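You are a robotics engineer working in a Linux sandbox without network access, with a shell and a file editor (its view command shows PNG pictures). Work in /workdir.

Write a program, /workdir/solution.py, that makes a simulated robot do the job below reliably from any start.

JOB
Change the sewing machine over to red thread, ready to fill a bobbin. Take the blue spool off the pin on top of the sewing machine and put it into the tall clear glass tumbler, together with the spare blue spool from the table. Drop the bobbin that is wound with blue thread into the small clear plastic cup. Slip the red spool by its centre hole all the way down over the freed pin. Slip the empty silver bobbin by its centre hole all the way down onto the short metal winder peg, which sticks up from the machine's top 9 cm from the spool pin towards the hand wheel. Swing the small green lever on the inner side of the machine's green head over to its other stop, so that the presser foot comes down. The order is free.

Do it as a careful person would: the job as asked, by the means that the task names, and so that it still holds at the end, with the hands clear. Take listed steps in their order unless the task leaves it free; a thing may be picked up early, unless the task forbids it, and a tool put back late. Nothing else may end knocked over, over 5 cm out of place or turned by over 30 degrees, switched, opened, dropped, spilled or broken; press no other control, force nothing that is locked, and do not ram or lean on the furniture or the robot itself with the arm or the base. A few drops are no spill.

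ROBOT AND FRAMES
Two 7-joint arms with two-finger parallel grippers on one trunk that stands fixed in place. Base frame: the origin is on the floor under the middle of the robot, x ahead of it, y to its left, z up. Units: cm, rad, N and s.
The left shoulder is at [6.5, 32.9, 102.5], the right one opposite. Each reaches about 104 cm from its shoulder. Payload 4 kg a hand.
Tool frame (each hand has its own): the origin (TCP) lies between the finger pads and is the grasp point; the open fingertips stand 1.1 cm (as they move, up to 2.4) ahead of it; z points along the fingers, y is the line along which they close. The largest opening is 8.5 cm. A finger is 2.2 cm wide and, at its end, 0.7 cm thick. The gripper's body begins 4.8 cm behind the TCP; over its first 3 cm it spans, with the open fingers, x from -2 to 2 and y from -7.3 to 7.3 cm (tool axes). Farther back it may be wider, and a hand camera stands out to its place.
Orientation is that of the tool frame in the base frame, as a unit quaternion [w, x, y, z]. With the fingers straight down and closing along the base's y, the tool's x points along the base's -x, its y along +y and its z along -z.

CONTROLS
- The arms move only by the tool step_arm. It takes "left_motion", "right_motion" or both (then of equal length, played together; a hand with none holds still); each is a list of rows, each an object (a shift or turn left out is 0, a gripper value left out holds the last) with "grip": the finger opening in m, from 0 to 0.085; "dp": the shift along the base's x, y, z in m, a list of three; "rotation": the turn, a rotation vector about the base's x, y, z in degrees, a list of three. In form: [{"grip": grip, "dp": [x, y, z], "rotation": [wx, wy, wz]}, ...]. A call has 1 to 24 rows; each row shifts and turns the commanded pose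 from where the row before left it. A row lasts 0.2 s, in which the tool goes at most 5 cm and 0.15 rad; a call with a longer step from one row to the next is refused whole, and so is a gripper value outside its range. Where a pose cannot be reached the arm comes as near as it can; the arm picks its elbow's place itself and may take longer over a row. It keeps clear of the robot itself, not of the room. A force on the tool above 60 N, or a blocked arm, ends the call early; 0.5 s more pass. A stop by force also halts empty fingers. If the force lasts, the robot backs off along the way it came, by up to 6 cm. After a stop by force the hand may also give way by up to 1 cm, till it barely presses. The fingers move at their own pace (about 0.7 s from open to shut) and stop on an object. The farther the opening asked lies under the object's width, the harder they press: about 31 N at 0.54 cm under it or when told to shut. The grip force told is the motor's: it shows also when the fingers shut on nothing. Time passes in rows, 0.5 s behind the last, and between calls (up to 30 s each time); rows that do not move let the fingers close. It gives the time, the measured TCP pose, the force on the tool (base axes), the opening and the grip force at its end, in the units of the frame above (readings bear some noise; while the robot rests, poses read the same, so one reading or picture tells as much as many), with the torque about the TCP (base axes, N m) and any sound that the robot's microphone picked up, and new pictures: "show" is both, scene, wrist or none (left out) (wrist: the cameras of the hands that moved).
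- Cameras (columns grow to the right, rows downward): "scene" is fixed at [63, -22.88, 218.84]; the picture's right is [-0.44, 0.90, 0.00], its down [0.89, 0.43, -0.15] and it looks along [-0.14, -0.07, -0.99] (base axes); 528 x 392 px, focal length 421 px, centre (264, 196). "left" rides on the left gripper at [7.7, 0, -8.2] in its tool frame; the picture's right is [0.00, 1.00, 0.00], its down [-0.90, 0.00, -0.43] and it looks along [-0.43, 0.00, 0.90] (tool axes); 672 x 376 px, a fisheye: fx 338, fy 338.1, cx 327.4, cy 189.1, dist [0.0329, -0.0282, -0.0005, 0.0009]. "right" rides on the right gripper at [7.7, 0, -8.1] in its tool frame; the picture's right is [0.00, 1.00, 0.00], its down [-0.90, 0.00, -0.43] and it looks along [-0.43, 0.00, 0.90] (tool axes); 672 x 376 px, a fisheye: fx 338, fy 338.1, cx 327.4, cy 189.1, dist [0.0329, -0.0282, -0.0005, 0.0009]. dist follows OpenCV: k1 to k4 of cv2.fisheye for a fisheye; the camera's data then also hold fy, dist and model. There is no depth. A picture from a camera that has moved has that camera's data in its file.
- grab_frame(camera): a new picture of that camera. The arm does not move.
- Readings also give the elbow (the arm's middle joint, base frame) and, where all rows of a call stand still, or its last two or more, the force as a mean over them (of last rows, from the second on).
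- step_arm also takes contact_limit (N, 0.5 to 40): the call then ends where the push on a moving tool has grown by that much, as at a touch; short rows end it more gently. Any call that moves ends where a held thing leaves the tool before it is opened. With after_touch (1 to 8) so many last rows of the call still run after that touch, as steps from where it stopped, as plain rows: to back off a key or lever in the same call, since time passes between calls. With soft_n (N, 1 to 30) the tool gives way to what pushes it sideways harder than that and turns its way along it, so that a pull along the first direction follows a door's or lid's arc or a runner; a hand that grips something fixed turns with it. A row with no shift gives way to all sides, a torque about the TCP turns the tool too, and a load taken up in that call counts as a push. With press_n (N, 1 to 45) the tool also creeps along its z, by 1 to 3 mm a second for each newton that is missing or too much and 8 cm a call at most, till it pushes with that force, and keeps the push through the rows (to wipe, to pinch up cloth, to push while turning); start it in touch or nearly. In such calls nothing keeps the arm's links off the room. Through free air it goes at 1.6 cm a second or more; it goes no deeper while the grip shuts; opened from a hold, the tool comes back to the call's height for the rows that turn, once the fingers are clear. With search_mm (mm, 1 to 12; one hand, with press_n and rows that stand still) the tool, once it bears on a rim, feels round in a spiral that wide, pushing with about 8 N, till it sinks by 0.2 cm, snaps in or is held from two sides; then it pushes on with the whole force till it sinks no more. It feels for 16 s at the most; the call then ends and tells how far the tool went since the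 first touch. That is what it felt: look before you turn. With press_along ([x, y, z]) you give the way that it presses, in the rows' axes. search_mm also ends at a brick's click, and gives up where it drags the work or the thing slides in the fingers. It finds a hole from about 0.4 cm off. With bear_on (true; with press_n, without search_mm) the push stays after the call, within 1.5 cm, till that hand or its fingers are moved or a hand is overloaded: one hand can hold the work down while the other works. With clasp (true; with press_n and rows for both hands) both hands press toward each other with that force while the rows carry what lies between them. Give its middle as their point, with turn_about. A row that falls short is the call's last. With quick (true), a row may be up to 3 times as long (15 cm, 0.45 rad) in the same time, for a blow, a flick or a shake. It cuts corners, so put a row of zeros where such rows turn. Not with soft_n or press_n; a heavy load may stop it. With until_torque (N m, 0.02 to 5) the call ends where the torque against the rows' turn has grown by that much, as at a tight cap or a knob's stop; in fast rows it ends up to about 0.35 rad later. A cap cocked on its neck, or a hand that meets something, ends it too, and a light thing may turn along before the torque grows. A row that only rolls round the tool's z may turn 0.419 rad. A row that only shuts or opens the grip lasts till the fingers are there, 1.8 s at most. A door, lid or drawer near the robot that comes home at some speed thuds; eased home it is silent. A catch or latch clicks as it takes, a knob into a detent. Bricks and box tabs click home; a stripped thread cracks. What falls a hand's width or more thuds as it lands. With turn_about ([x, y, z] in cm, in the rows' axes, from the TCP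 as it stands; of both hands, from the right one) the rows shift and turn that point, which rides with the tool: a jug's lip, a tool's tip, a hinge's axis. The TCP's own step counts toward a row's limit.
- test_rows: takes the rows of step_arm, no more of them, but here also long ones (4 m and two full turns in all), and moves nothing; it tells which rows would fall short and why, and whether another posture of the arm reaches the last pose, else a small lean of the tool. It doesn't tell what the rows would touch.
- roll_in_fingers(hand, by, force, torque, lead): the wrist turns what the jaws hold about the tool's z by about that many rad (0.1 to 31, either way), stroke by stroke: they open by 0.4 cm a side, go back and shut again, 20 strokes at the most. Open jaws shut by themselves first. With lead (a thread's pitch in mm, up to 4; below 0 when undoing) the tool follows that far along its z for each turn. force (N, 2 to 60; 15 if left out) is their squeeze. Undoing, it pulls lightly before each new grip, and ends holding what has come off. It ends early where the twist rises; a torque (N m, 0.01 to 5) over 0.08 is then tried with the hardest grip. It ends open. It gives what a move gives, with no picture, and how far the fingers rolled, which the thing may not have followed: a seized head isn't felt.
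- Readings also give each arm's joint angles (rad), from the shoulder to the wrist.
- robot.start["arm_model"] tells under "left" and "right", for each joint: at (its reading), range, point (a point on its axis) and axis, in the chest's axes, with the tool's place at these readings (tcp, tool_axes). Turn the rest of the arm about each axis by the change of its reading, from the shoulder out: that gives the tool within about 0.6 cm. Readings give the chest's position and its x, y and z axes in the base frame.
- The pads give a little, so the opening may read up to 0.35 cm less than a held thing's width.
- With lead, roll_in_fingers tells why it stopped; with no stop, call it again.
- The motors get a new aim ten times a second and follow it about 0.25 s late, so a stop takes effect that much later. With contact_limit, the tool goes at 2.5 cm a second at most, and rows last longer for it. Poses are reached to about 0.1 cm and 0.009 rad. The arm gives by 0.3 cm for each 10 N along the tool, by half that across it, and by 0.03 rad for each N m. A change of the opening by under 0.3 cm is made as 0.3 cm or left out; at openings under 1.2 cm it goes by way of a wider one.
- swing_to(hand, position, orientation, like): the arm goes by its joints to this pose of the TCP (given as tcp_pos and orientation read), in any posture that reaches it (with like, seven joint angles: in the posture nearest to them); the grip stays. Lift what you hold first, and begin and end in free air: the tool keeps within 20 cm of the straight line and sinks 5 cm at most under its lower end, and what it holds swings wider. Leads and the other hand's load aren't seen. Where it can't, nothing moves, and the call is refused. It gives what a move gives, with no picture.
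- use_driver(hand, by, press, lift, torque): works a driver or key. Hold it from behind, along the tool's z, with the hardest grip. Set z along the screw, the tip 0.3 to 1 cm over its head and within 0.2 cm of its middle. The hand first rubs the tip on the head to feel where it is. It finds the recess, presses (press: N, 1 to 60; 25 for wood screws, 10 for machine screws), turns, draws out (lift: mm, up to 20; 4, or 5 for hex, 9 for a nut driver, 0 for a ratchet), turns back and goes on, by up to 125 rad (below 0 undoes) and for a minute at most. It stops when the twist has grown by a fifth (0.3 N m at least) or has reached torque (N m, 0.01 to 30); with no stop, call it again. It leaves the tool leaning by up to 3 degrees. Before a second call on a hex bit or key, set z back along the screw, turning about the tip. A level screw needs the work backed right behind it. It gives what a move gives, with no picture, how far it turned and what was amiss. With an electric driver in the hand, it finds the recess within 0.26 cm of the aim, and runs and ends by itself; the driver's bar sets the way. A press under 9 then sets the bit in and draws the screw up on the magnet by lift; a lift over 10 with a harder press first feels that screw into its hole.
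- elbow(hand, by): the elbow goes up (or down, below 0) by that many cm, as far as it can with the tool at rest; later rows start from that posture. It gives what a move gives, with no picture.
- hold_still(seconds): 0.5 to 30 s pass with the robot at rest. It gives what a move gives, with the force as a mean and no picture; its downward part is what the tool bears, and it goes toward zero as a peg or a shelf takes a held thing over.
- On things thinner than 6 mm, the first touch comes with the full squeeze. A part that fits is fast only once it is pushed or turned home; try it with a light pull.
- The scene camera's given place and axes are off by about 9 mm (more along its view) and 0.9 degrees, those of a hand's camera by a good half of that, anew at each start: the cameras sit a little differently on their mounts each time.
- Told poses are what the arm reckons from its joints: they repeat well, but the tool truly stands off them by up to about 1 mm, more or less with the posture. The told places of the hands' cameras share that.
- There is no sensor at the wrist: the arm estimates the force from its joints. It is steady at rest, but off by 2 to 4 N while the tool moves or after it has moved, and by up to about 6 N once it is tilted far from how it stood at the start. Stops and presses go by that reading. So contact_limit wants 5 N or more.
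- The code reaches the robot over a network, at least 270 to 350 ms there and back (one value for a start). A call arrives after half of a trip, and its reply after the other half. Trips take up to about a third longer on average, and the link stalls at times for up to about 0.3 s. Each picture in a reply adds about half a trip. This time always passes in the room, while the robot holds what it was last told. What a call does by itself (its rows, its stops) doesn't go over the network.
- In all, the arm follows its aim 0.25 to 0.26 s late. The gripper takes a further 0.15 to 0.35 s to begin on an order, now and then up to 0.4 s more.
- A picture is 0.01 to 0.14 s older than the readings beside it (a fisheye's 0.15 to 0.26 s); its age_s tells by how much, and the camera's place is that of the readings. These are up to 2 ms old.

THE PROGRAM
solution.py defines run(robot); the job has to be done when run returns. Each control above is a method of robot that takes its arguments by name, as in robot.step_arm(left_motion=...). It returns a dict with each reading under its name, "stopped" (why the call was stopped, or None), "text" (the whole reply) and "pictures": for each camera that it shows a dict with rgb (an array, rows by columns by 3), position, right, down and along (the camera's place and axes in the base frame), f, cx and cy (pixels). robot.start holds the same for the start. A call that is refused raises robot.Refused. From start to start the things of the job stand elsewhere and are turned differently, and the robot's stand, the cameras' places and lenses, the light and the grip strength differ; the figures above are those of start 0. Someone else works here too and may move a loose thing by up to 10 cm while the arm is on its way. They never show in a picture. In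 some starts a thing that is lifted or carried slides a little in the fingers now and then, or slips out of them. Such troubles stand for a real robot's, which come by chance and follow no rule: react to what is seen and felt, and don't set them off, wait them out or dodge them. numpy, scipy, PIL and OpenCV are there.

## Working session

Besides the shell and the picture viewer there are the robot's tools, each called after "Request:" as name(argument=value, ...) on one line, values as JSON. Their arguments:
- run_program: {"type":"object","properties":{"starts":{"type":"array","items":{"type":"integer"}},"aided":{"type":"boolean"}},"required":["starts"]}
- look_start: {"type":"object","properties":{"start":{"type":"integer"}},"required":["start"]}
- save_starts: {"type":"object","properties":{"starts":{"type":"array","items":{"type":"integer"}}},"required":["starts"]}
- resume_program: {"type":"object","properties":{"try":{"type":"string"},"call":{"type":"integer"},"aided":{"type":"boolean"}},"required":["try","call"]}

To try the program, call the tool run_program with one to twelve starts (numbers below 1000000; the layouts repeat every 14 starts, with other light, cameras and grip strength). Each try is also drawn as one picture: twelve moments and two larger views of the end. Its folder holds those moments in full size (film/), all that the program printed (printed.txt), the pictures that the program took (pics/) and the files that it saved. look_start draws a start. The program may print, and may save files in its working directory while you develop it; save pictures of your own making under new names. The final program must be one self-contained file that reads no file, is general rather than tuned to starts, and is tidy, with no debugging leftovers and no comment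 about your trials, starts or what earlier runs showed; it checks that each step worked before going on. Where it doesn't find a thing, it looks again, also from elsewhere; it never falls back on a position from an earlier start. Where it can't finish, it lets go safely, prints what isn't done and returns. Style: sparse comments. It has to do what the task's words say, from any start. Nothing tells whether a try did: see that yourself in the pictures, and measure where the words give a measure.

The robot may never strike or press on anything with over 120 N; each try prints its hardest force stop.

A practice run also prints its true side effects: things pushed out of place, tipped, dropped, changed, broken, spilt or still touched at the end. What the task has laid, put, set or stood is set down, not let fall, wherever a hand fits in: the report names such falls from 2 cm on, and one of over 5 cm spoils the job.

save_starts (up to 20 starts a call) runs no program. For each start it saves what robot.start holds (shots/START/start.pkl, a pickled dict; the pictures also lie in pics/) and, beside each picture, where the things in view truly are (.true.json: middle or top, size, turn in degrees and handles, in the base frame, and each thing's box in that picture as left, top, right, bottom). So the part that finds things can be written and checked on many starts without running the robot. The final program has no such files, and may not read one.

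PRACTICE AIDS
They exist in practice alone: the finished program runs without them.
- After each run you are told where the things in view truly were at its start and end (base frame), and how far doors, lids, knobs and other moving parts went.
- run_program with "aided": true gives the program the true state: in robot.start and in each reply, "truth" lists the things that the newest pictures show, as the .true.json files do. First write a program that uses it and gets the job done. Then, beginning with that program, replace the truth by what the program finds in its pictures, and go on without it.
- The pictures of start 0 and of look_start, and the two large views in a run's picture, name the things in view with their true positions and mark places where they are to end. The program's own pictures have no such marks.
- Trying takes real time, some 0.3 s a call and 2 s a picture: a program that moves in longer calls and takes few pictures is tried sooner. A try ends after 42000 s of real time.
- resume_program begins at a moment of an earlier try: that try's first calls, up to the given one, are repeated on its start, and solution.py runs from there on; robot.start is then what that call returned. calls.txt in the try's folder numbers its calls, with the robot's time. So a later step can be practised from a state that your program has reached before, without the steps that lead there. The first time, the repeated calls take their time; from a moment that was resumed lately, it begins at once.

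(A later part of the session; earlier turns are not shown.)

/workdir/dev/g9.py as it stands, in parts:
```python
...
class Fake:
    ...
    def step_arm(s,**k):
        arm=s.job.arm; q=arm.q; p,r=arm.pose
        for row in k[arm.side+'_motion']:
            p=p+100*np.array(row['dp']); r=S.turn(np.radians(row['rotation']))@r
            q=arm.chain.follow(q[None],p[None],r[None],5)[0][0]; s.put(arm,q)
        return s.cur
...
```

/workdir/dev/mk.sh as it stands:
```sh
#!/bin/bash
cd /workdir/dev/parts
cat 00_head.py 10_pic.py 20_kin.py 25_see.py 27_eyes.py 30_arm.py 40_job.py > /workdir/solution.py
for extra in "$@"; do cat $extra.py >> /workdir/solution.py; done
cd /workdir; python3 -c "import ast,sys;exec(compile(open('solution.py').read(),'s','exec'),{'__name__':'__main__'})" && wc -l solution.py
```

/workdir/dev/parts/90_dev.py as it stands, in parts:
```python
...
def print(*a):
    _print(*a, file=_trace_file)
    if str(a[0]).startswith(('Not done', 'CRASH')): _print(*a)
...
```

Request:
run_program(starts=[1033,1034,1035,1036,1037,1038])

```text
start 1033: the program ran to its end; ended at 554 s after 324 calls; force stops 0; side effects: none; picture: runs/054_start1033/film.png
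truly, at the start (base frame, cm): thread spool middle [73.5, -14.1, 111.5], turned 135.0 degrees; tumbler middle [71.7, 33.9, 84.6], turned -149.0 degrees; thread spool middle [73.6, 21.6, 82.5], turned -148.0 degrees; bobbin middle [81.5, 25.7, 80.6], turned -144.0 degrees; dosing cup middle [85.8, 33.9, 82.6], turned -71.0 degrees; thread spool middle [48.3, 8.8, 82.5], turned -40.0 degrees; spool pin top [73.5, -14.1, 109.1], turned -135.0 degrees; bobbin middle [58.8, 10.7, 80.6], turned 119.0 degrees; bobbin winder top [66.1, -18.7, 109.4], turned -135.0 degrees; presser foot lever middle [76.9, 0.4, 97.7], turned to 50.0 degrees (shut 0.0, open 50.0); sewing machine hand wheel middle [59.8, -25.1, 102.5], turned to -0.0 degrees (shut 0.0, open 360.0); bobbin winder spindle middle [66.1, -18.7, 109.7], turned to 0.0 degrees (shut 0.0, open 360.0); sewing machine speed dial middle [59.6, -13.7, 99.0], turned to 55.0 degrees (shut 0.0, open 110.0); bobbin winder slider middle [66.4, -14.4, 109.8], slid to 0.0 (shut 0.0, open 2.0); sewing machine power switch middle [57.6, -15.8, 90.5], turned to -0.0 degrees (shut 0.0, open 50.0); thimble middle [35.4, -7.1, 81.0], turned 135.0 degrees
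truly, at the end (base frame, cm): thread spool middle [72.4, 32.5, 83.7], turned -167.0 degrees; tumbler middle [71.7, 34.0, 84.6], turned -150.0 degrees; thread spool middle [70.9, 35.5, 83.7], turned -149.0 degrees; bobbin middle [86.0, 33.1, 81.0], turned 169.0 degrees; dosing cup middle [85.8, 33.9, 82.6], turned -71.0 degrees; thread spool middle [73.6, -14.1, 111.5], turned 105.0 degrees; spool pin top [73.5, -14.1, 109.1], turned -135.0 degrees; bobbin middle [66.1, -18.7, 110.0], turned 119.0 degrees; bobbin winder top [66.1, -18.7, 109.4], turned -134.0 degrees; presser foot lever middle [77.0, 0.4, 96.0], turned to -0.0 degrees (shut 0.0, open 50.0); sewing machine hand wheel middle [59.8, -25.1, 102.5], turned to -0.0 degrees (shut 0.0, open 360.0); bobbin winder spindle middle [66.1, -18.7, 109.7], turned to 1.3 degrees (shut 0.0, open 360.0); sewing machine speed dial middle [59.6, -13.7, 99.0], turned to 55.0 degrees (shut 0.0, open 110.0); bobbin winder slider middle [66.4, -14.4, 109.8], slid to 0.0 (shut 0.0, open 2.0); sewing machine power switch middle [57.6, -15.8, 90.5], turned to -0.0 degrees (shut 0.0, open 50.0); thimble middle [35.4, -7.1, 81.0], turned 135.0 degrees
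truly, parts that move: presser foot lever turns from 0 (shut) to 50 (open) degrees: 50 at the start, -0 to 50 on the way, -0 at the end; sewing machine hand wheel turns from 0 (shut) to 360 (open) degrees: -0 at the start, -0 to -0 on the way, -0 at the end; bobbin winder spindle turns from 0 (shut) to 360 (open) degrees: 0 at the start, 0 to 1.3 on the way, 1.3 at the end; sewing machine speed dial turns from 0 (shut) to 110 (open) degrees: 55 at the start, 55 to 55 on the way, 55 at the end; bobbin winder slider slides from 0 (shut) to 20 (open) mm: 0 at the start, 0 to 0 on the way, 0 at the end; sewing machine power switch turns from 0 (shut) to 50 (open) degrees: -0 at the start, -0 to -0 on the way, -0 at the end; sewing machine run button slides from 0 (shut) to 3 (open) mm: -0 at the start, -0 to -0 on the way, -0 at the end; bobbin cover slides from 0 (shut) to 36 (open) mm: 0 at the start, 0 to 0 on the way, 0 at the end

start 1034: the program ran to its end; ended at 745 s after 371 calls; force stops 0; side effects: none; picture: runs/054_start1034/film.png
truly, at the start (base frame, cm): thread spool middle [47.0, -57.0, 111.5], turned 90.0 degrees; tumbler middle [60.5, -25.3, 84.6], turned 138.0 degrees; thread spool middle [74.6, -29.0, 82.5], turned -88.0 degrees; bobbin middle [78.9, -32.8, 80.6], turned 112.0 degrees; dosing cup middle [86.8, -39.4, 82.6], turned 63.0 degrees; thread spool middle [40.7, -26.5, 82.5], turned -130.0 degrees; spool pin top [47.0, -57.0, 109.1], turned 180.0 degrees; bobbin middle [49.0, -33.7, 80.6], turned 115.0 degrees; bobbin winder top [38.5, -55.0, 109.4], turned 180.0 degrees; presser foot lever middle [59.7, -49.1, 97.7], turned to 50.0 degrees (shut 0.0, open 50.0); sewing machine hand wheel middle [29.6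, -55.0, 102.5], turned to -0.0 degrees (shut 0.0, open 360.0); sewing machine plug middle [25.0, -83.7, 100.0], turned -180.0 degrees; bobbin winder spindle middle [38.5, -55.0, 109.7], turned to 0.0 degrees (shut 0.0, open 360.0); bobbin winder slider middle [41.8, -52.1, 109.8], slid to 0.0 (shut 0.0, open 2.0); sewing machine speed dial middle [37.5, -46.9, 99.0], turned to 55.0 degrees (shut 0.0, open 110.0); sewing machine cord middle [28.2, -76.4, 84.1]
truly, at the end (base frame, cm): thread spool middle [58.6, -25.7, 86.6], turned 134.0 degrees; tumbler middle [60.5, -25.3, 84.6], turned 139.0 degrees; thread spool middle [60.6, -25.8, 82.7], turned -157.0 degrees; bobbin middle [86.5, -38.6, 81.0], turned 49.0 degrees; dosing cup middle [86.8, -39.4, 82.6], turned 63.0 degrees; thread spool middle [47.0, -57.0, 111.5], turned -150.0 degrees; spool pin top [47.0, -57.0, 109.1], turned -180.0 degrees; bobbin middle [38.5, -55.0, 110.0], turned 161.0 degrees; bobbin winder top [38.5, -55.0, 109.4], turned -177.0 degrees; presser foot lever middle [59.7, -49.2, 96.0], turned to -0.0 degrees (shut 0.0, open 50.0); sewing machine hand wheel middle [29.6, -55.0, 102.5], turned to -0.0 degrees (shut 0.0, open 360.0); sewing machine plug middle [25.0, -83.7, 100.0], turned -180.0 degrees; bobbin winder slider middle [41.8, -52.1, 109.8], slid to 0.0 (shut 0.0, open 2.0); sewing machine speed dial middle [37.5, -46.9, 99.0], turned to 55.0 degrees (shut 0.0, open 110.0); sewing machine cord middle [28.2, -76.4, 84.1]; sewing machine power switch middle [34.5, -46.9, 90.5], turned to -0.0 degrees (shut 0.0, open 50.0)
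truly, parts that move: presser foot lever turns from 0 (shut) to 50 (open) degrees: 50 at the start, -0 to 50 on the way, -0 at the end; sewing machine hand wheel turns from 0 (shut) to 360 (open) degrees: -0 at the start, -0 to -0 on the way, -0 at the end; bobbin winder spindle turns from 0 (shut) to 360 (open) degrees: 0 at the start, 0 to 3.8 on the way, 3.4 at the end; bobbin winder slider slides from 0 (shut) to 20 (open) mm: 0 at the start, 0 to 0 on the way, 0 at the end; sewing machine speed dial turns from 0 (shut) to 110 (open) degrees: 55 at the start, 55 to 55 on the way, 55 at the end; sewing machine power switch turns from 0 (shut) to 50 (open) degrees: -0 at the start, -0 to -0 on the way, -0 at the end; needle drawer slides from 0 (shut) to 336 (open) mm: 0 at the start, 0 to 0 on the way, 0 at the end; sewing machine run button slides from 0 (shut) to 3 (open) mm: -0 at the start, -0 to -0 on the way, -0 at the end

start 1035: the program ran to its end; ended at 743 s after 377 calls; force stops 0; side effects: none; picture: runs/054_start1035/film.png
truly, at the start (base frame, cm): thread spool middle [87.7, -21.2, 111.5], turned 135.0 degrees; tumbler middle [75.9, 14.1, 84.6], turned 149.0 degrees; thread spool middle [85.5, 18.6, 82.5], turned 148.0 degrees; bobbin middle [97.6, 19.4, 80.6], turned -147.0 degrees; dosing cup middle [89.9, 27.0, 82.6], turned -93.0 degrees; thread spool middle [61.8, -2.7, 82.5], turned 63.0 degrees; spool pin top [87.7, -21.2, 109.1], turned -135.0 degrees; bobbin middle [72.8, -1.0, 80.6], turned -108.0 degrees; bobbin winder top [80.3, -25.8, 109.4], turned -135.0 degrees; presser foot lever middle [91.1, -6.6, 97.7], turned to 50.0 degrees (shut 0.0, open 50.0); sewing machine hand wheel middle [73.9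, -32.1, 102.5], turned to -0.0 degrees (shut 0.0, open 360.0); thimble middle [49.5, -14.1, 81.0], turned 135.0 degrees; sewing machine speed dial middle [73.8, -20.8, 99.0], turned to 55.0 degrees (shut 0.0, open 110.0); sewing machine power switch middle [71.7, -22.9, 90.5], turned to -0.0 degrees (shut 0.0, open 50.0); bobbin winder spindle middle [80.3, -25.8, 109.7], turned to 0.0 degrees (shut 0.0, open 360.0); bobbin winder slider middle [80.5, -21.4, 109.8], slid to 0.0 (shut 0.0, open 2.0)
truly, at the end (base frame, cm): thread spool middle [77.0, 15.0, 83.7], turned 149.0 degrees; tumbler middle [75.9, 14.1, 84.6], turned 149.0 degrees; thread spool middle [74.6, 13.4, 83.7], turned 137.0 degrees; bobbin middle [90.8, 27.4, 81.0], turned 73.0 degrees; dosing cup middle [89.9, 27.0, 82.6], turned -93.0 degrees; thread spool middle [87.6, -21.2, 111.5], turned 53.0 degrees; spool pin top [87.7, -21.2, 109.1], turned -135.0 degrees; bobbin middle [80.3, -25.8, 110.0], turned -105.0 degrees; bobbin winder top [80.3, -25.8, 109.4], turned -132.0 degrees; presser foot lever middle [91.2, -6.7, 96.0], turned to -0.0 degrees (shut 0.0, open 50.0); sewing machine hand wheel middle [73.9, -32.1, 102.5], turned to -0.0 degrees (shut 0.0, open 360.0); thimble middle [49.5, -14.1, 81.0], turned 135.0 degrees; sewing machine speed dial middle [73.8, -20.8, 99.0], turned to 55.0 degrees (shut 0.0, open 110.0); sewing machine power switch middle [71.7, -22.9, 90.5], turned to -0.0 degrees (shut 0.0, open 50.0); bobbin winder spindle middle [80.3, -25.8, 109.7], turned to 2.7 degrees (shut 0.0, open 360.0); bobbin winder slider middle [80.5, -21.4, 109.8], slid to 0.0 (shut 0.0, open 2.0)
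truly, parts that move: presser foot lever turns from 0 (shut) to 50 (open) degrees: 50 at the start, -0 to 50 on the way, -0 at the end; sewing machine hand wheel turns from 0 (shut) to 360 (open) degrees: -0 at the start, -0 to -0 on the way, -0 at the end; sewing machine speed dial turns from 0 (shut) to 110 (open) degrees: 55 at the start, 55 to 55 on the way, 55 at the end; sewing machine power switch turns from 0 (shut) to 50 (open) degrees: -0 at the start, -0 to -0 on the way, -0 at the end; bobbin winder spindle turns from 0 (shut) to 360 (open) degrees: 0 at the start, -0.1 to 2.7 on the way, 2.7 at the end; bobbin winder slider slides from 0 (shut) to 20 (open) mm: 0 at the start, 0 to 0 on the way, 0 at the end; sewing machine run button slides from 0 (shut) to 3 (open) mm: -0 at the start, -0 to -0 on the way, -0 at the end; bobbin cover slides from 0 (shut) to 36 (open) mm: 0 at the start, 0 to 0 on the way, 0 at the end

start 1036: the program ran to its end; ended at 1076 s after 507 calls; force stops 0; side effects: none; picture: runs/054_start1036/film.png
truly, at the start (base frame, cm): thread spool middle [52.0, -52.0, 111.5], turned 90.0 degrees; tumbler middle [88.9, -18.0, 84.6], turned 84.0 degrees; thread spool middle [78.2, -22.9, 82.5], turned -9.0 degrees; bobbin middle [85.1, -26.9, 80.6], turned -78.0 degrees; dosing cup middle [93.6, -37.4, 82.6], turned -104.0 degrees; thread spool middle [46.3, -19.3, 82.5], turned 103.0 degrees; spool pin top [52.0, -52.0, 109.1], turned 180.0 degrees; bobbin middle [57.9, -20.8, 80.6], turned 95.0 degrees; bobbin winder top [43.5, -50.0, 109.4], turned 180.0 degrees; presser foot lever middle [64.7, -44.1, 97.7], turned to 50.0 degrees (shut 0.0, open 50.0); sewing machine plug middle [30.0, -78.7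, 100.0], turned -180.0 degrees; sewing machine hand wheel middle [34.6, -50.0, 102.5], turned to -0.0 degrees (shut 0.0, open 360.0); bobbin winder spindle middle [43.5, -50.0, 109.7], turned to 0.0 degrees (shut 0.0, open 360.0); sewing machine cord middle [33.2, -71.4, 84.1]; bobbin winder slider middle [46.8, -47.1, 109.8], slid to 0.0 (shut 0.0, open 2.0); thread spool middle [46.1, -76.6, 130.5], turned -169.0 degrees
truly, at the end (base frame, cm): thread spool middle [90.5, -17.9, 83.7], turned 111.0 degrees; tumbler middle [88.9, -18.0, 84.6], turned 84.0 degrees; thread spool middle [87.2, -18.1, 83.7], turned 44.0 degrees; bobbin middle [93.0, -38.4, 81.0], turned -84.0 degrees; dosing cup middle [93.6, -37.4, 82.6], turned -104.0 degrees; thread spool middle [52.0, -52.0, 111.5], turned -17.0 degrees; spool pin top [52.0, -52.0, 109.1], turned -180.0 degrees; bobbin middle [43.5, -50.0, 110.0], turned 45.0 degrees; bobbin winder top [43.5, -50.0, 109.4], turned -158.0 degrees; presser foot lever middle [64.7, -44.2, 96.0], turned to -0.0 degrees (shut 0.0, open 50.0); sewing machine plug middle [30.0, -78.7, 100.0], turned -180.0 degrees; sewing machine hand wheel middle [34.6, -50.0, 102.5], turned to 0.0 degrees (shut 0.0, open 360.0); bobbin winder spindle middle [43.5, -50.0, 109.7], turned to 21.8 degrees (shut 0.0, open 360.0); sewing machine cord middle [33.2, -71.4, 84.1]; bobbin winder slider middle [46.8, -47.1, 109.8], slid to 0.0 (shut 0.0, open 2.0); thread spool middle [46.1, -76.6, 130.5], turned -169.0 degrees
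truly, parts that move: presser foot lever turns from 0 (shut) to 50 (open) degrees: 50 at the start, -0 to 50 on the way, -0 at the end; sewing machine hand wheel turns from 0 (shut) to 360 (open) degrees: -0 at the start, -0 to -0 on the way, 0 at the end; bobbin winder spindle turns from 0 (shut) to 360 (open) degrees: 0 at the start, -3.1 to 21.9 on the way, 21.8 at the end; bobbin winder slider slides from 0 (shut) to 20 (open) mm: 0 at the start, 0 to 0 on the way, 0 at the end; sewing machine speed dial turns from 0 (shut) to 110 (open) degrees: 55 at the start, 55 to 55 on the way, 55 at the end; sewing machine power switch turns from 0 (shut) to 50 (open) degrees: -0 at the start, -0 to -0 on the way, -0 at the end; needle drawer slides from 0 (shut) to 336 (open) mm: 0 at the start, 0 to 0 on the way, 0 at the end; sewing machine run button slides from 0 (shut) to 3 (open) mm: -0 at the start, -0 to -0 on the way, -0 at the end

start 1037: the program ran to its end; ended at 420 s after 250 calls; force stops 0; side effects: none; picture: runs/054_start1037/film.png
truly, at the start (base frame, cm): thread spool middle [80.6, -42.4, 111.5], turned 135.0 degrees; tumbler middle [64.6, -8.3, 84.6], turned 132.0 degrees; thread spool middle [78.8, -4.8, 82.5], turned 161.0 degrees; bobbin middle [88.4, -3.5, 80.6], turned 135.0 degrees; dosing cup middle [84.5, 3.5, 82.6], turned 65.0 degrees; thread spool middle [54.7, -18.6, 82.5], turned -88.0 degrees; spool pin top [80.6, -42.4, 109.1], turned -135.0 degrees; bobbin middle [61.6, -15.8, 80.6], turned -40.0 degrees; bobbin winder top [73.2, -47.0, 109.4], turned -135.0 degrees; presser foot lever middle [84.0, -27.8, 97.7], turned to 50.0 degrees (shut 0.0, open 50.0); thimble middle [42.4, -35.4, 81.0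], turned 135.0 degrees; sewing machine speed dial middle [66.7, -42.0, 99.0], turned to 55.0 degrees (shut 0.0, open 110.0); sewing machine power switch middle [64.6, -44.1, 90.5], turned to -0.0 degrees (shut 0.0, open 50.0); sewing machine hand wheel middle [66.9, -53.3, 102.5], turned to -0.0 degrees (shut 0.0, open 360.0); bobbin winder slider middle [73.5, -42.6, 109.8], slid to 0.0 (shut 0.0, open 2.0); bobbin winder spindle middle [73.2, -47.0, 109.7], turned to 0.0 degrees (shut 0.0, open 360.0)
truly, at the end (base frame, cm): thread spool middle [65.1, -6.8, 83.7], turned -155.0 degrees; tumbler middle [64.6, -8.3, 84.6], turned 132.0 degrees; thread spool middle [64.0, -9.5, 83.7], turned -169.0 degrees; bobbin middle [84.9, 2.3, 81.0], turned -75.0 degrees; dosing cup middle [84.5, 3.5, 82.6], turned 65.0 degrees; thread spool middle [80.6, -42.4, 111.5], turned -154.0 degrees; spool pin top [80.6, -42.4, 109.1], turned -135.0 degrees; bobbin middle [73.2, -47.0, 110.0], turned -133.0 degrees; bobbin winder top [73.2, -47.0, 109.4], turned -114.0 degrees; presser foot lever middle [84.1, -27.9, 96.0], turned to -0.0 degrees (shut 0.0, open 50.0); thimble middle [42.4, -35.4, 81.0], turned 135.0 degrees; sewing machine speed dial middle [66.7, -42.0, 99.0], turned to 55.0 degrees (shut 0.0, open 110.0); sewing machine power switch middle [64.6, -44.1, 90.5], turned to -0.0 degrees (shut 0.0, open 50.0); sewing machine hand wheel middle [66.9, -53.3, 102.5], turned to -0.0 degrees (shut 0.0, open 360.0); bobbin winder slider middle [73.5, -42.6, 109.8], slid to 0.0 (shut 0.0, open 2.0)
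truly, parts that move: presser foot lever turns from 0 (shut) to 50 (open) degrees: 50 at the start, -0 to 50 on the way, -0 at the end; sewing machine speed dial turns from 0 (shut) to 110 (open) degrees: 55 at the start, 55 to 55 on the way, 55 at the end; sewing machine power switch turns from 0 (shut) to 50 (open) degrees: -0 at the start, -0 to -0 on the way, -0 at the end; sewing machine hand wheel turns from 0 (shut) to 360 (open) degrees: -0 at the start, -0 to -0 on the way, -0 at the end; bobbin winder slider slides from 0 (shut) to 20 (open) mm: 0 at the start, 0 to 0 on the way, 0 at the end; bobbin winder spindle turns from 0 (shut) to 360 (open) degrees: 0 at the start, 0 to 21.1 on the way, 20.7 at the end; sewing machine run button slides from 0 (shut) to 3 (open) mm: -0 at the start, -0 to -0 on the way, -0 at the end; bobbin cover slides from 0 (shut) to 36 (open) mm: 0 at the start, 0 to 0 on the way, 0 at the end

start 1038: the program ran to its end; ended at 742 s after 399 calls; force stops 0; side effects: none; picture: runs/054_start1038/film.png
truly, at the start (base frame, cm): thread spool middle [66.5, -63.6, 111.5], turned 135.0 degrees; tumbler middle [54.7, -28.3, 84.6], turned -110.0 degrees; thread spool middle [65.9, -23.1, 82.5], turned -90.0 degrees; bobbin middle [70.3, -25.0, 80.6], turned -138.0 degrees; dosing cup middle [75.4, -14.3, 82.6], turned 58.0 degrees; thread spool middle [40.0, -40.8, 82.5], turned -164.0 degrees; spool pin top [66.5, -63.6, 109.1], turned -135.0 degrees; bobbin middle [43.5, -35.4, 80.6], turned -166.0 degrees; bobbin winder top [59.0, -68.2, 109.4], turned -135.0 degrees; presser foot lever middle [69.9, -49.1, 97.7], turned to 50.0 degrees (shut 0.0, open 50.0); thimble middle [28.3, -56.6,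 81.0], turned 135.0 degrees; sewing machine speed dial middle [52.6, -63.2, 99.0], turned to 55.0 degrees (shut 0.0, open 110.0); sewing machine hand wheel middle [52.7, -74.6, 102.5], turned to -0.0 degrees (shut 0.0, open 360.0); sewing machine power switch middle [50.5, -65.3, 90.5], turned to -0.0 degrees (shut 0.0, open 50.0); bobbin winder spindle middle [59.0, -68.2, 109.7], turned to 0.0 degrees (shut 0.0, open 360.0); bobbin winder slider middle [59.3, -63.9, 109.8], slid to 0.0 (shut 0.0, open 2.0)
truly, at the end (base frame, cm): thread spool middle [54.3, -29.8, 83.7], turned 23.0 degrees; tumbler middle [54.7, -28.3, 84.6], turned -110.0 degrees; thread spool middle [55.1, -26.8, 83.7], turned -117.0 degrees; bobbin middle [75.3, -14.3, 81.0], turned -43.0 degrees; dosing cup middle [75.4, -14.3, 82.6], turned 58.0 degrees; thread spool middle [66.5, -63.6, 111.5], turned -114.0 degrees; spool pin top [66.5, -63.6, 109.1], turned -135.0 degrees; bobbin middle [59.1, -68.3, 110.0], turned 178.0 degrees; bobbin winder top [59.0, -68.2, 109.4], turned -134.0 degrees; presser foot lever middle [70.0, -49.1, 96.0], turned to -0.0 degrees (shut 0.0, open 50.0); thimble middle [28.3, -56.6, 81.0], turned 135.0 degrees; sewing machine speed dial middle [52.6, -63.2, 99.0], turned to 55.0 degrees (shut 0.0, open 110.0); sewing machine hand wheel middle [52.7, -74.6, 102.5], turned to 0.0 degrees (shut 0.0, open 360.0); sewing machine power switch middle [50.5, -65.3, 90.5], turned to -0.0 degrees (shut 0.0, open 50.0); bobbin winder slider middle [59.3, -63.9, 109.8], slid to 0.0 (shut 0.0, open 2.0)
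truly, parts that move: presser foot lever turns from 0 (shut) to 50 (open) degrees: 50 at the start, -0 to 50 on the way, -0 at the end; sewing machine speed dial turns from 0 (shut) to 110 (open) degrees: 55 at the start, 55 to 55 on the way, 55 at the end; sewing machine hand wheel turns from 0 (shut) to 360 (open) degrees: -0 at the start, -0 to -0 on the way, 0 at the end; sewing machine power switch turns from 0 (shut) to 50 (open) degrees: -0 at the start, -0 to -0 on the way, -0 at the end; bobbin winder spindle turns from 0 (shut) to 360 (open) degrees: 0 at the start, 0 to 1.6 on the way, 1 at the end; bobbin winder slider slides from 0 (shut) to 20 (open) mm: 0 at the start, 0 to 0 on the way, 0 at the end; sewing machine run button slides from 0 (shut) to 3 (open) mm: -0 at the start, -0 to -0 on the way, -0 at the end; sewing machine needle bar slides from 0 (shut) to 14 (open) mm: -0 at the start, -0 to -0 on the way, -0 at the end
```

```bash
cd /workdir; for d in runs/054*; do echo == $d; grep -E 'EMUL|Trouble|MOVED|shift_aside|^draw|Not done|REFUSED|STOPPED' $d/trace.txt | cut -c1-110 | grep -v 'left the fingers'; echo taps $(grep -c ' tap ' $d/trace.txt); done; grep -v -E 'choose|reach' runs/054_start1034/trace.txt | sed -n 10,50p | cut -c1-150
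```

```text
== runs/054_start1033
EMULATED SLIP blue spool [  6.22  27.19 116.12] op 0.0
EMULATED SLIP red spool [-0.81 34.21 90.39] op 0.0
shift_aside red spool   t 283.0
  [40] t320 shift_aside.set_down.approach l cpu0.5:  yaw 44.9
  [41] t324 shift_aside.set_down.approach l cpu0.5:  yaw 44.9
taps 4
== runs/054_start1034
EMULATED SLIP blue spool [13.03 32.41 97.15] op 0.0
EMULATED SLIP empty bobbin [ -0.26  24.11 103.07] op 0.0
shift_aside empty bobbin   t 537.4
  [65] t573 shift_aside.set_down.approach r cpu0.3: tumbler blue_bobbin yaw 44.7
  [66] t577 shift_aside.set_down.approach r cpu0.5:  yaw 44.7
taps 7
== runs/054_start1035
EMULATED SLIP blue spool [15.76 33.76 92.88] op 0.0
EMULATED SLIP empty bobbin [  2.91  24.89 100.02] op 0.0
   STOPPED stopped in row 5 (right hand): the held thing left the tool; the commanded pose is now the measured
taps 4
== runs/054_start1036
EMULATED SLIP blue spool [35.74 33.78 91.9 ] op 0.0
EMULATED SLIP blue spool [38.03 33.83 92.44] op 0.0
EMULATED SLIP red spool [ -0.09   0.66 119.37] op 0.0
shift_aside red spool   t 692.0
  [89] t740 shift_aside.set_down.approach r cpu0.7: blue_bobbin yaw 0.2
  [90] t744 shift_aside.set_down.approach r cpu0.6: blue_bobbin yaw 0.2
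EMULATED SLIP blue bobbin [32.27 25.26 90.01] op 0.0
taps 25
== runs/054_start1037
EMULATED SLIP empty bobbin [ -0.37  29.88 104.38] op 0.0
taps 4
== runs/054_start1038
EMULATED SLIP blue spool [17.69 33.45 92.39] op 0.0
   REFUSED it found no way there; nothing moved
   REFUSED it found no way there; nothing moved
   REFUSED it found no way there; nothing moved
   REFUSED it found no way there; nothing moved
   REFUSED it found no way there; nothing moved
   REFUSED it found no way there; nothing moved
   REFUSED it found no way there; nothing moved
   REFUSED it found no way there; nothing moved
Trouble: no clear way leads there
EMULATED SLIP blue bobbin [30.25 24.78 88.68] op 0.0
taps 4
stow blue spool t 51.5
pick blue spool right tilt20 t 51.5
  [10] t62 _pick.pick.approach r cpu0.6: blue_spool blue_bobbin yaw 44.8
  [11] t66 _pick.pick.approach r cpu0.6: blue_spool blue_bobbin yaw 44.7
    feel False left [ 0.02  0.01 -0.01] cpu0.0
    load[12] [-1.33  0.07  3.76] pitch 20.0 change [0.01 0.07 0.  ] -0.0 op 2.91
    load[13] [-1.36  0.08  3.75] pitch 20.0 change [-0.04  0.01 -0.01] 0.0 op 2.91
  [13] t80 stow.lower_spool.approach r cpu0.5: tumbler red_spool empty_bobbin yaw 44.7
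    count_spools (0, None) cpu0.1
EMULATED SLIP blue spool [13.03 32.41 97.15] op 0.0
Trouble: the blue spool left the fingers
recover t 84.3
lose blue spool t 84.3
stow blue spool t 87.4
  [14] t91 stow.search.view r cpu2.0: tumbler red_spool blue_bobbin empty_bobbin yaw 44.7
  [15] t98 stow.search.view r cpu3.3: tumbler cup red_spool blue_bobbin empty_bobbin yaw 44.7
  [16] t105 stow.search.view r cpu3.3: tumbler red_spool blue_bobbin empty_bobbin cup yaw 44.7
  [17] t114 stow.search.view r cpu3.9: tumbler cup blue_bobbin empty_bobbin yaw 44.7
  [18] t124 stow.search.view r cpu4.0: red_spool empty_bobbin yaw 44.7
  [19] t133 stow.search.view r cpu3.0: cup empty_bobbin yaw 44.7
  [20] t141 stow.search.view r cpu2.4: blue_spool winder_peg yaw 44.7
  [21] t149 stow.search.view r cpu3.7: cup yaw 44.7
  [22] t159 stow.search.view r cpu2.9:  yaw 44.7
  [23] t167 stow.search.view r cpu3.0: tumbler red_spool blue_bobbin empty_bobbin yaw 44.7
  [24] t174 stow.search.view r cpu3.7: tumbler cup red_spool blue_bobbin empty_bobbin yaw 44.7
  [25] t182 stow.search.view r cpu3.0: tumbler red_spool blue_bobbin empty_bobbin yaw 44.7
  [26] t189 stow.search.view r cpu3.5: tumbler cup blue_bobbin empty_bobbin yaw 44.7
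  [27] t204 stow.search.view r cpu3.0: red_spool empty_bobbin yaw 44.7
  [28] t213 stow.search.view r cpu3.2: cup empty_bobbin yaw 44.7
  [29] t221 stow.search.view r cpu2.3: blue_spool winder_peg yaw 44.7
  [30] t229 stow.search.view r cpu3.5: cup yaw 44.7
  [31] t237 stow.search.view r cpu2.6:  yaw 44.7
  [32] t246 stow.search.view r cpu2.9: tumbler blue_bobbin empty_bobbin yaw 44.7
  [33] t252 stow.search.view r cpu3.3: tumbler blue_bobbin yaw 44.7
  [34] t260 stow.search.view r cpu3.6: tumbler red_spool empty_bobbin yaw 44.7
  [35] t278 stow.search.view r cpu3.7: cup blue_bobbin yaw 44.7
  [36] t295 stow.search.view r cpu1.4: red_spool yaw 44.7
  [37] t301 stow.search.view r cpu3.2: winder_peg tumbler empty_bobbin yaw 44.7
  [38] t308 stow.search.view r cpu2.2: blue_spool winder_peg yaw 44.7
  [39] t317 stow.search.view r cpu3.4: cup yaw 44.7
  [40] t336 stow.search.view r cpu2.2: blue_spool winder_peg yaw 44.7
```

```bash
cd /workdir; cat dev/parts/t_spin.py; grep -l '_spin' runs/*/solution.py; grep -B8 -A12 -m1 REFUSED runs/054_start1038/trace.txt | cut -c1-150; grep -A12 'no clear way' runs/054_start1038/trace.txt | cut -c1-150; grep -A40 mount_bobbin runs/054_start1037/trace.txt | cut -c1-130 | tail -32
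```

```text
_press2 = Arm.press
def _press3(self, *a, **k):
    r = _old_press(self, *a, **k)
    if self.load:
        T = self.link.robot.grab_frame(camera=self.side).get('truth') or []
        s = [t['now'] for t in T if 'spindle' in t['name']] or [t['yaw'] for t in T if t['name'] == 'bobbin winder']
        held = self.load.carried_by(*self.pose); u = _true(T, held)
        print('      spin', s, 'foot', held.foot - JOB[0].peg.top, 'lag', r - self.aim[0], self.reading('wrist_force'), u and (u['tilt'], u['yaw']), 't', self.link.last['t'])
    return r
Arm.press = _press3
def _work(self):
    self.attempt(self.survey); self.attempt(self.mount_bobbin); return []
Job.work = _work
stow blue spool t 356.6
    choose ([('r', 12), ('r', 2), ('r', 21), ('r', 28), ('r', 35), ('l', 28), ('l', 35), ('r', 44), ('l', 21), ('l', 44)], ('right', 28)) cpu0.9
pick blue spool right tilt28 t 356.6
    reach right az -51 q [-0.47  0.54  0.41  0.63  2.62 -1.6  -2.57] cpu1.1
  [44] t372 _pick.pick.approach r cpu0.5: blue_spool yaw 0.5
  [45] t376 _pick.pick.approach r cpu0.5: blue_spool yaw 0.5
    feel False left [ 0.04 -0.01 -0.03] cpu0.0
    load[46] [-0.3   0.1   3.64] pitch 28.0 change [-0.01  0.1  -0.  ] -0.0 op 3.05
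   REFUSED it found no way there; nothing moved
   REFUSED it found no way there; nothing moved
   REFUSED it found no way there; nothing moved
   REFUSED it found no way there; nothing moved
   REFUSED it found no way there; nothing moved
   REFUSED it found no way there; nothing moved
   REFUSED it found no way there; nothing moved
   REFUSED it found no way there; nothing moved
Trouble: no clear way leads there
recover t 387.3
set_down [-2. 24. 80.] t 390.9
    reach right az -1 q [-0.49  0.35  0.29  1.82  2.46 -1.08 -1.23] cpu0.2
    load[47] [-0.33  0.13  3.62] pitch 28.0 change [-0.03  0.02 -0.02] 0.0 op 3.05
Trouble: no clear way leads there
recover t 387.3
set_down [-2. 24. 80.] t 390.9
    reach right az -1 q [-0.49  0.35  0.29  1.82  2.46 -1.08 -1.23] cpu0.2
    load[47] [-0.33  0.13  3.62] pitch 28.0 change [-0.03  0.02 -0.02] 0.0 op 3.05
  [47] t396 recover.set_down.approach r cpu0.6: red_spool empty_bobbin yaw 0.5
    load[48] [-0.33  0.11  3.62] pitch 28.0 change [ 0.   -0.02 -0.  ] 0.0 op 3.05
  [48] t400 recover.set_down.approach r cpu0.5: red_spool empty_bobbin yaw 0.5
    creep True left [ 0.05 -0.03  1.14] lag [ 0.05 -0.03  0.23] F [0.8 2.4 3.4] cpu0.0
    let_go (array([ 47.97, -48.25,  80.15]), 4.12) cpu0.0
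stow blue spool t 411.7
    choose ([('r', 12), ('r', 2), ('r', 21), ('r', 28), ('r', 35), ('r', 44)], ('right', 12)) cpu0.7
pick blue spool right tilt12 t 411.7
      push 109.41 [ 0.   -0.02  0.49] [-0.7 -1.1  6.3]
      push 109.3 [-0.03 -0.01  0.77] [-2.4 -0.8 10.6]
    creep True left [-0.03 -0.01  3.9 ] lag [-0.03 -0.01  0.77] F [-2.4 -0.8 10.6] cpu0.0
    load[39] [-0.77 -0.    2.15] pitch 45.0 change [0.03 0.02 0.03] 0.0 op 1.82
    let_go (array([ 73.23, -47.01, 109.3 ]), 2.62) cpu0.0
    reach right az -0 q [-1.3   1.03 -1.45  0.98  0.08  1.25  1.15] cpu0.1
  [40] t339 thread.verify.view r cpu0.4:  yaw 0.1
    is_seated True cpu0.0
    verify True cpu0.5
drop_bobbin t 339.1
    choose ([('r', 35), ('r', 45), ('r', 50), ('r', 54), ('r', 58), ('l', 35), ('l', 45), ('l', 25), ('l', 50)], ('right', 50)) cp
pick blue bobbin right tilt50 t 339.1
    reach right az -30 q [ 0.46  0.8   0.15  1.34  0.04  0.13 -0.19] cpu0.4
  [41] t350 _pick.pick.approach r cpu0.2: cup blue_bobbin yaw 0.1
  [42] t354 _pick.pick.approach r cpu0.3: blue_bobbin yaw 0.1
    feel False left [ 0.04 -0.   -0.09] cpu0.0
    load[43] [-0.9  -0.02  2.06] pitch 50.0 change [-0.04 -0.02 -0.05] 0.0 op 1.79
    reach right az -30 q [ 0.68  0.84  0.31  1.29  0.02  0.18 -0.33] cpu0.1
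    load[44] [-0.89 -0.01  2.07] pitch 50.0 change [0.01 0.01 0.01] -0.0 op 1.79
  [44] t366 run.drop_bobbin.approach r cpu0.2: cup yaw 0.1
    load[45] [-0.93 -0.03  2.03] pitch 50.0 change [-0.04 -0.02 -0.05] -0.0 op 1.79
  [45] t370 run.drop_bobbin.approach r cpu0.3:  yaw 0.1
    feel False left [ 0.05 -0.01 -0.03] cpu0.0
    load[46] [-0.95 -0.01  2.01] pitch 50.0 change [-0.02  0.01 -0.02] -0.0 op 1.79
  [46] t376 run.drop_bobbin.check_unmoved r cpu0.3:  yaw 0.1
    let_go (array([84.53,  3.5 , 84.71]), 2.51) cpu0.0
    reach right az -30 q [ 0.65  0.78  0.24  1.27  0.02  0.44 -0.28] cpu0.1
  [47] t384 drop_bobbin.verify.view r cpu0.2: cup yaw 0.2
    verify True cpu0.3
lower_foot t 384.4
    reach right az -75 q [ 0.99  0.74  1.02  1.4   0.11  0.58 -0.95] cpu0.2
    feel False left [0.01 0.04 0.11] cpu0.0
```

```bash
cd /workdir; grep -E ' 3[23][0-9]\.[0-9] s' runs/054_start1037/calls.txt | tr '\n' ';'; cat > solution.py <<'E'
def run(robot):
    import numpy as np
    from scipy.spatial.transform import Rotation as R
    w,x,y,z=robot.start['right_orientation']; r=R.from_quat([x,y,z,w]).as_matrix()
    print(robot.start['right_opening'])
    robot.step_arm(right_motion=[{'rotation':[0,0,-4]}]*18, turn_about=(r@[-0.77,0,2.15]).tolist())
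    robot.step_arm(right_motion=[{'grip':0.03}])
    robot.step_arm(right_motion=[{'dp':[0,0,0.02]}]*4)
E
```

```text
193 320.7 s step_arm;194 322.2 s step_arm;195 323.7 s step_arm;196 325.1 s step_arm;197 326.6 s step_arm;198 328.0 s step_arm;199 329.5 s step_arm;200 330.8 s hold_still;201 331.2 s grab_frame;202 332.9 s step_arm;203 334.4 s step_arm;204 336.1 s step_arm;205 337.8 s step_arm;206 339.1 s hold_still;207 339.6 s grab_frame;
```

```bash
cd /workdir; cat solution.py | head -20; ls runs | tail -3
```

```text
def run(robot):
    import numpy as np
    from scipy.spatial.transform import Rotation as R
    w,x,y,z=robot.start['right_orientation']; r=R.from_quat([x,y,z,w]).as_matrix()
    print(robot.start['right_opening'])
    robot.step_arm(right_motion=[{'rotation':[0,0,-4]}]*18, turn_about=(r@[-0.77,0,2.15]).tolist())
    robot.step_arm(right_motion=[{'grip':0.03}])
    robot.step_arm(right_motion=[{'dp':[0,0,0.02]}]*4)
054_start1036
054_start1037
054_start1038
```

Request:
resume_program(try="054_start1037", call=202)

```text
start 1037: the program ran to its end; ended at 341 s after 3 calls; force stops 0; side effects: none; picture: runs/055_start1037/film.png
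truly, at the start (base frame, cm): thread spool middle [80.6, -42.4, 111.5], turned 135.0 degrees; tumbler middle [64.6, -8.3, 84.6], turned 132.0 degrees; thread spool middle [78.8, -4.8, 82.5], turned 161.0 degrees; bobbin middle [88.4, -3.5, 80.6], turned 135.0 degrees; dosing cup middle [84.5, 3.5, 82.6], turned 65.0 degrees; thread spool middle [54.7, -18.6, 82.5], turned -88.0 degrees; spool pin top [80.6, -42.4, 109.1], turned -135.0 degrees; bobbin middle [61.6, -15.8, 80.6], turned -40.0 degrees; bobbin winder top [73.2, -47.0, 109.4], turned -135.0 degrees; presser foot lever middle [84.0, -27.8, 97.7], turned to 50.0 degrees (shut 0.0, open 50.0); thimble middle [42.4, -35.4, 81.0], turned 135.0 degrees; sewing machine speed dial middle [66.7, -42.0, 99.0], turned to 55.0 degrees (shut 0.0, open 110.0); sewing machine power switch middle [64.6, -44.1, 90.5], turned to -0.0 degrees (shut 0.0, open 50.0); sewing machine hand wheel middle [66.9, -53.3, 102.5], turned to -0.0 degrees (shut 0.0, open 360.0); bobbin winder slider middle [73.5, -42.6, 109.8], slid to 0.0 (shut 0.0, open 2.0); bobbin winder spindle middle [73.2, -47.0, 109.7], turned to 0.0 degrees (shut 0.0, open 360.0)
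truly, at the end (base frame, cm): thread spool middle [65.1, -6.8, 83.7], turned -155.0 degrees; tumbler middle [64.6, -8.3, 84.6], turned 132.0 degrees; thread spool middle [64.0, -9.5, 83.7], turned -169.0 degrees; bobbin middle [88.4, -3.5, 80.6], turned 135.0 degrees; dosing cup middle [84.5, 3.5, 82.6], turned 65.0 degrees; thread spool middle [80.6, -42.4, 111.5], turned -154.0 degrees; spool pin top [80.6, -42.4, 109.1], turned -135.0 degrees; bobbin middle [73.2, -47.0, 110.0], turned 155.0 degrees; bobbin winder top [73.2, -47.0, 109.4], turned 168.0 degrees; presser foot lever middle [84.0, -27.8, 97.7], turned to 49.6 degrees (shut 0.0, open 50.0); bobbin winder spindle middle [73.2, -47.0, 109.7], turned to -57.2 degrees (shut 0.0, open 360.0); bobbin winder slider middle [73.5, -42.6, 109.8], slid to 0.0 (shut 0.0, open 2.0); sewing machine hand wheel middle [66.9, -53.3, 102.5], turned to -0.0 degrees (shut 0.0, open 360.0); sewing machine speed dial middle [66.7, -42.0, 99.0], turned to 55.0 degrees (shut 0.0, open 110.0); sewing machine middle [82.6, -31.6, 96.7], turned -135.0 degrees; thread spool middle [93.8, -64.1, 130.5], turned -124.0 degrees
truly, parts that move: presser foot lever turns from 0 (shut) to 50 (open) degrees: 50 at the start, 49.6 to 50 on the way, 49.6 at the end; sewing machine speed dial turns from 0 (shut) to 110 (open) degrees: 55 at the start, 55 to 55 on the way, 55 at the end; sewing machine power switch turns from 0 (shut) to 50 (open) degrees: -0 at the start, -0 to -0 on the way, -0 at the end; sewing machine hand wheel turns from 0 (shut) to 360 (open) degrees: -0 at the start, -0 to -0 on the way, -0 at the end; bobbin winder slider slides from 0 (shut) to 20 (open) mm: 0 at the start, 0 to 0 on the way, 0 at the end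; bobbin winder spindle turns from 0 (shut) to 360 (open) degrees: 0 at the start, -57.2 to 21.1 on the way, -57.2 at the end; sewing machine run button slides from 0 (shut) to 3 (open) mm: -0 at the start, -0 to -0 on the way, -0 at the end; bobbin cover slides from 0 (shut) to 36 (open) mm: 0 at the start, 0 to 0 on the way, 0 at the end
1.82
```

```bash
cd /workdir/dev; ./mk.sh; cp ../solution.py sol_055.py; awk 'length>120' ../solution.py; python -m pyflakes ../solution.py 2>&1 | head; cp -r parts parts_055; ./mk.sh 90_dev
```

```text
1991 solution.py
python3.13: No module named pyflakes
2100 solution.py
```

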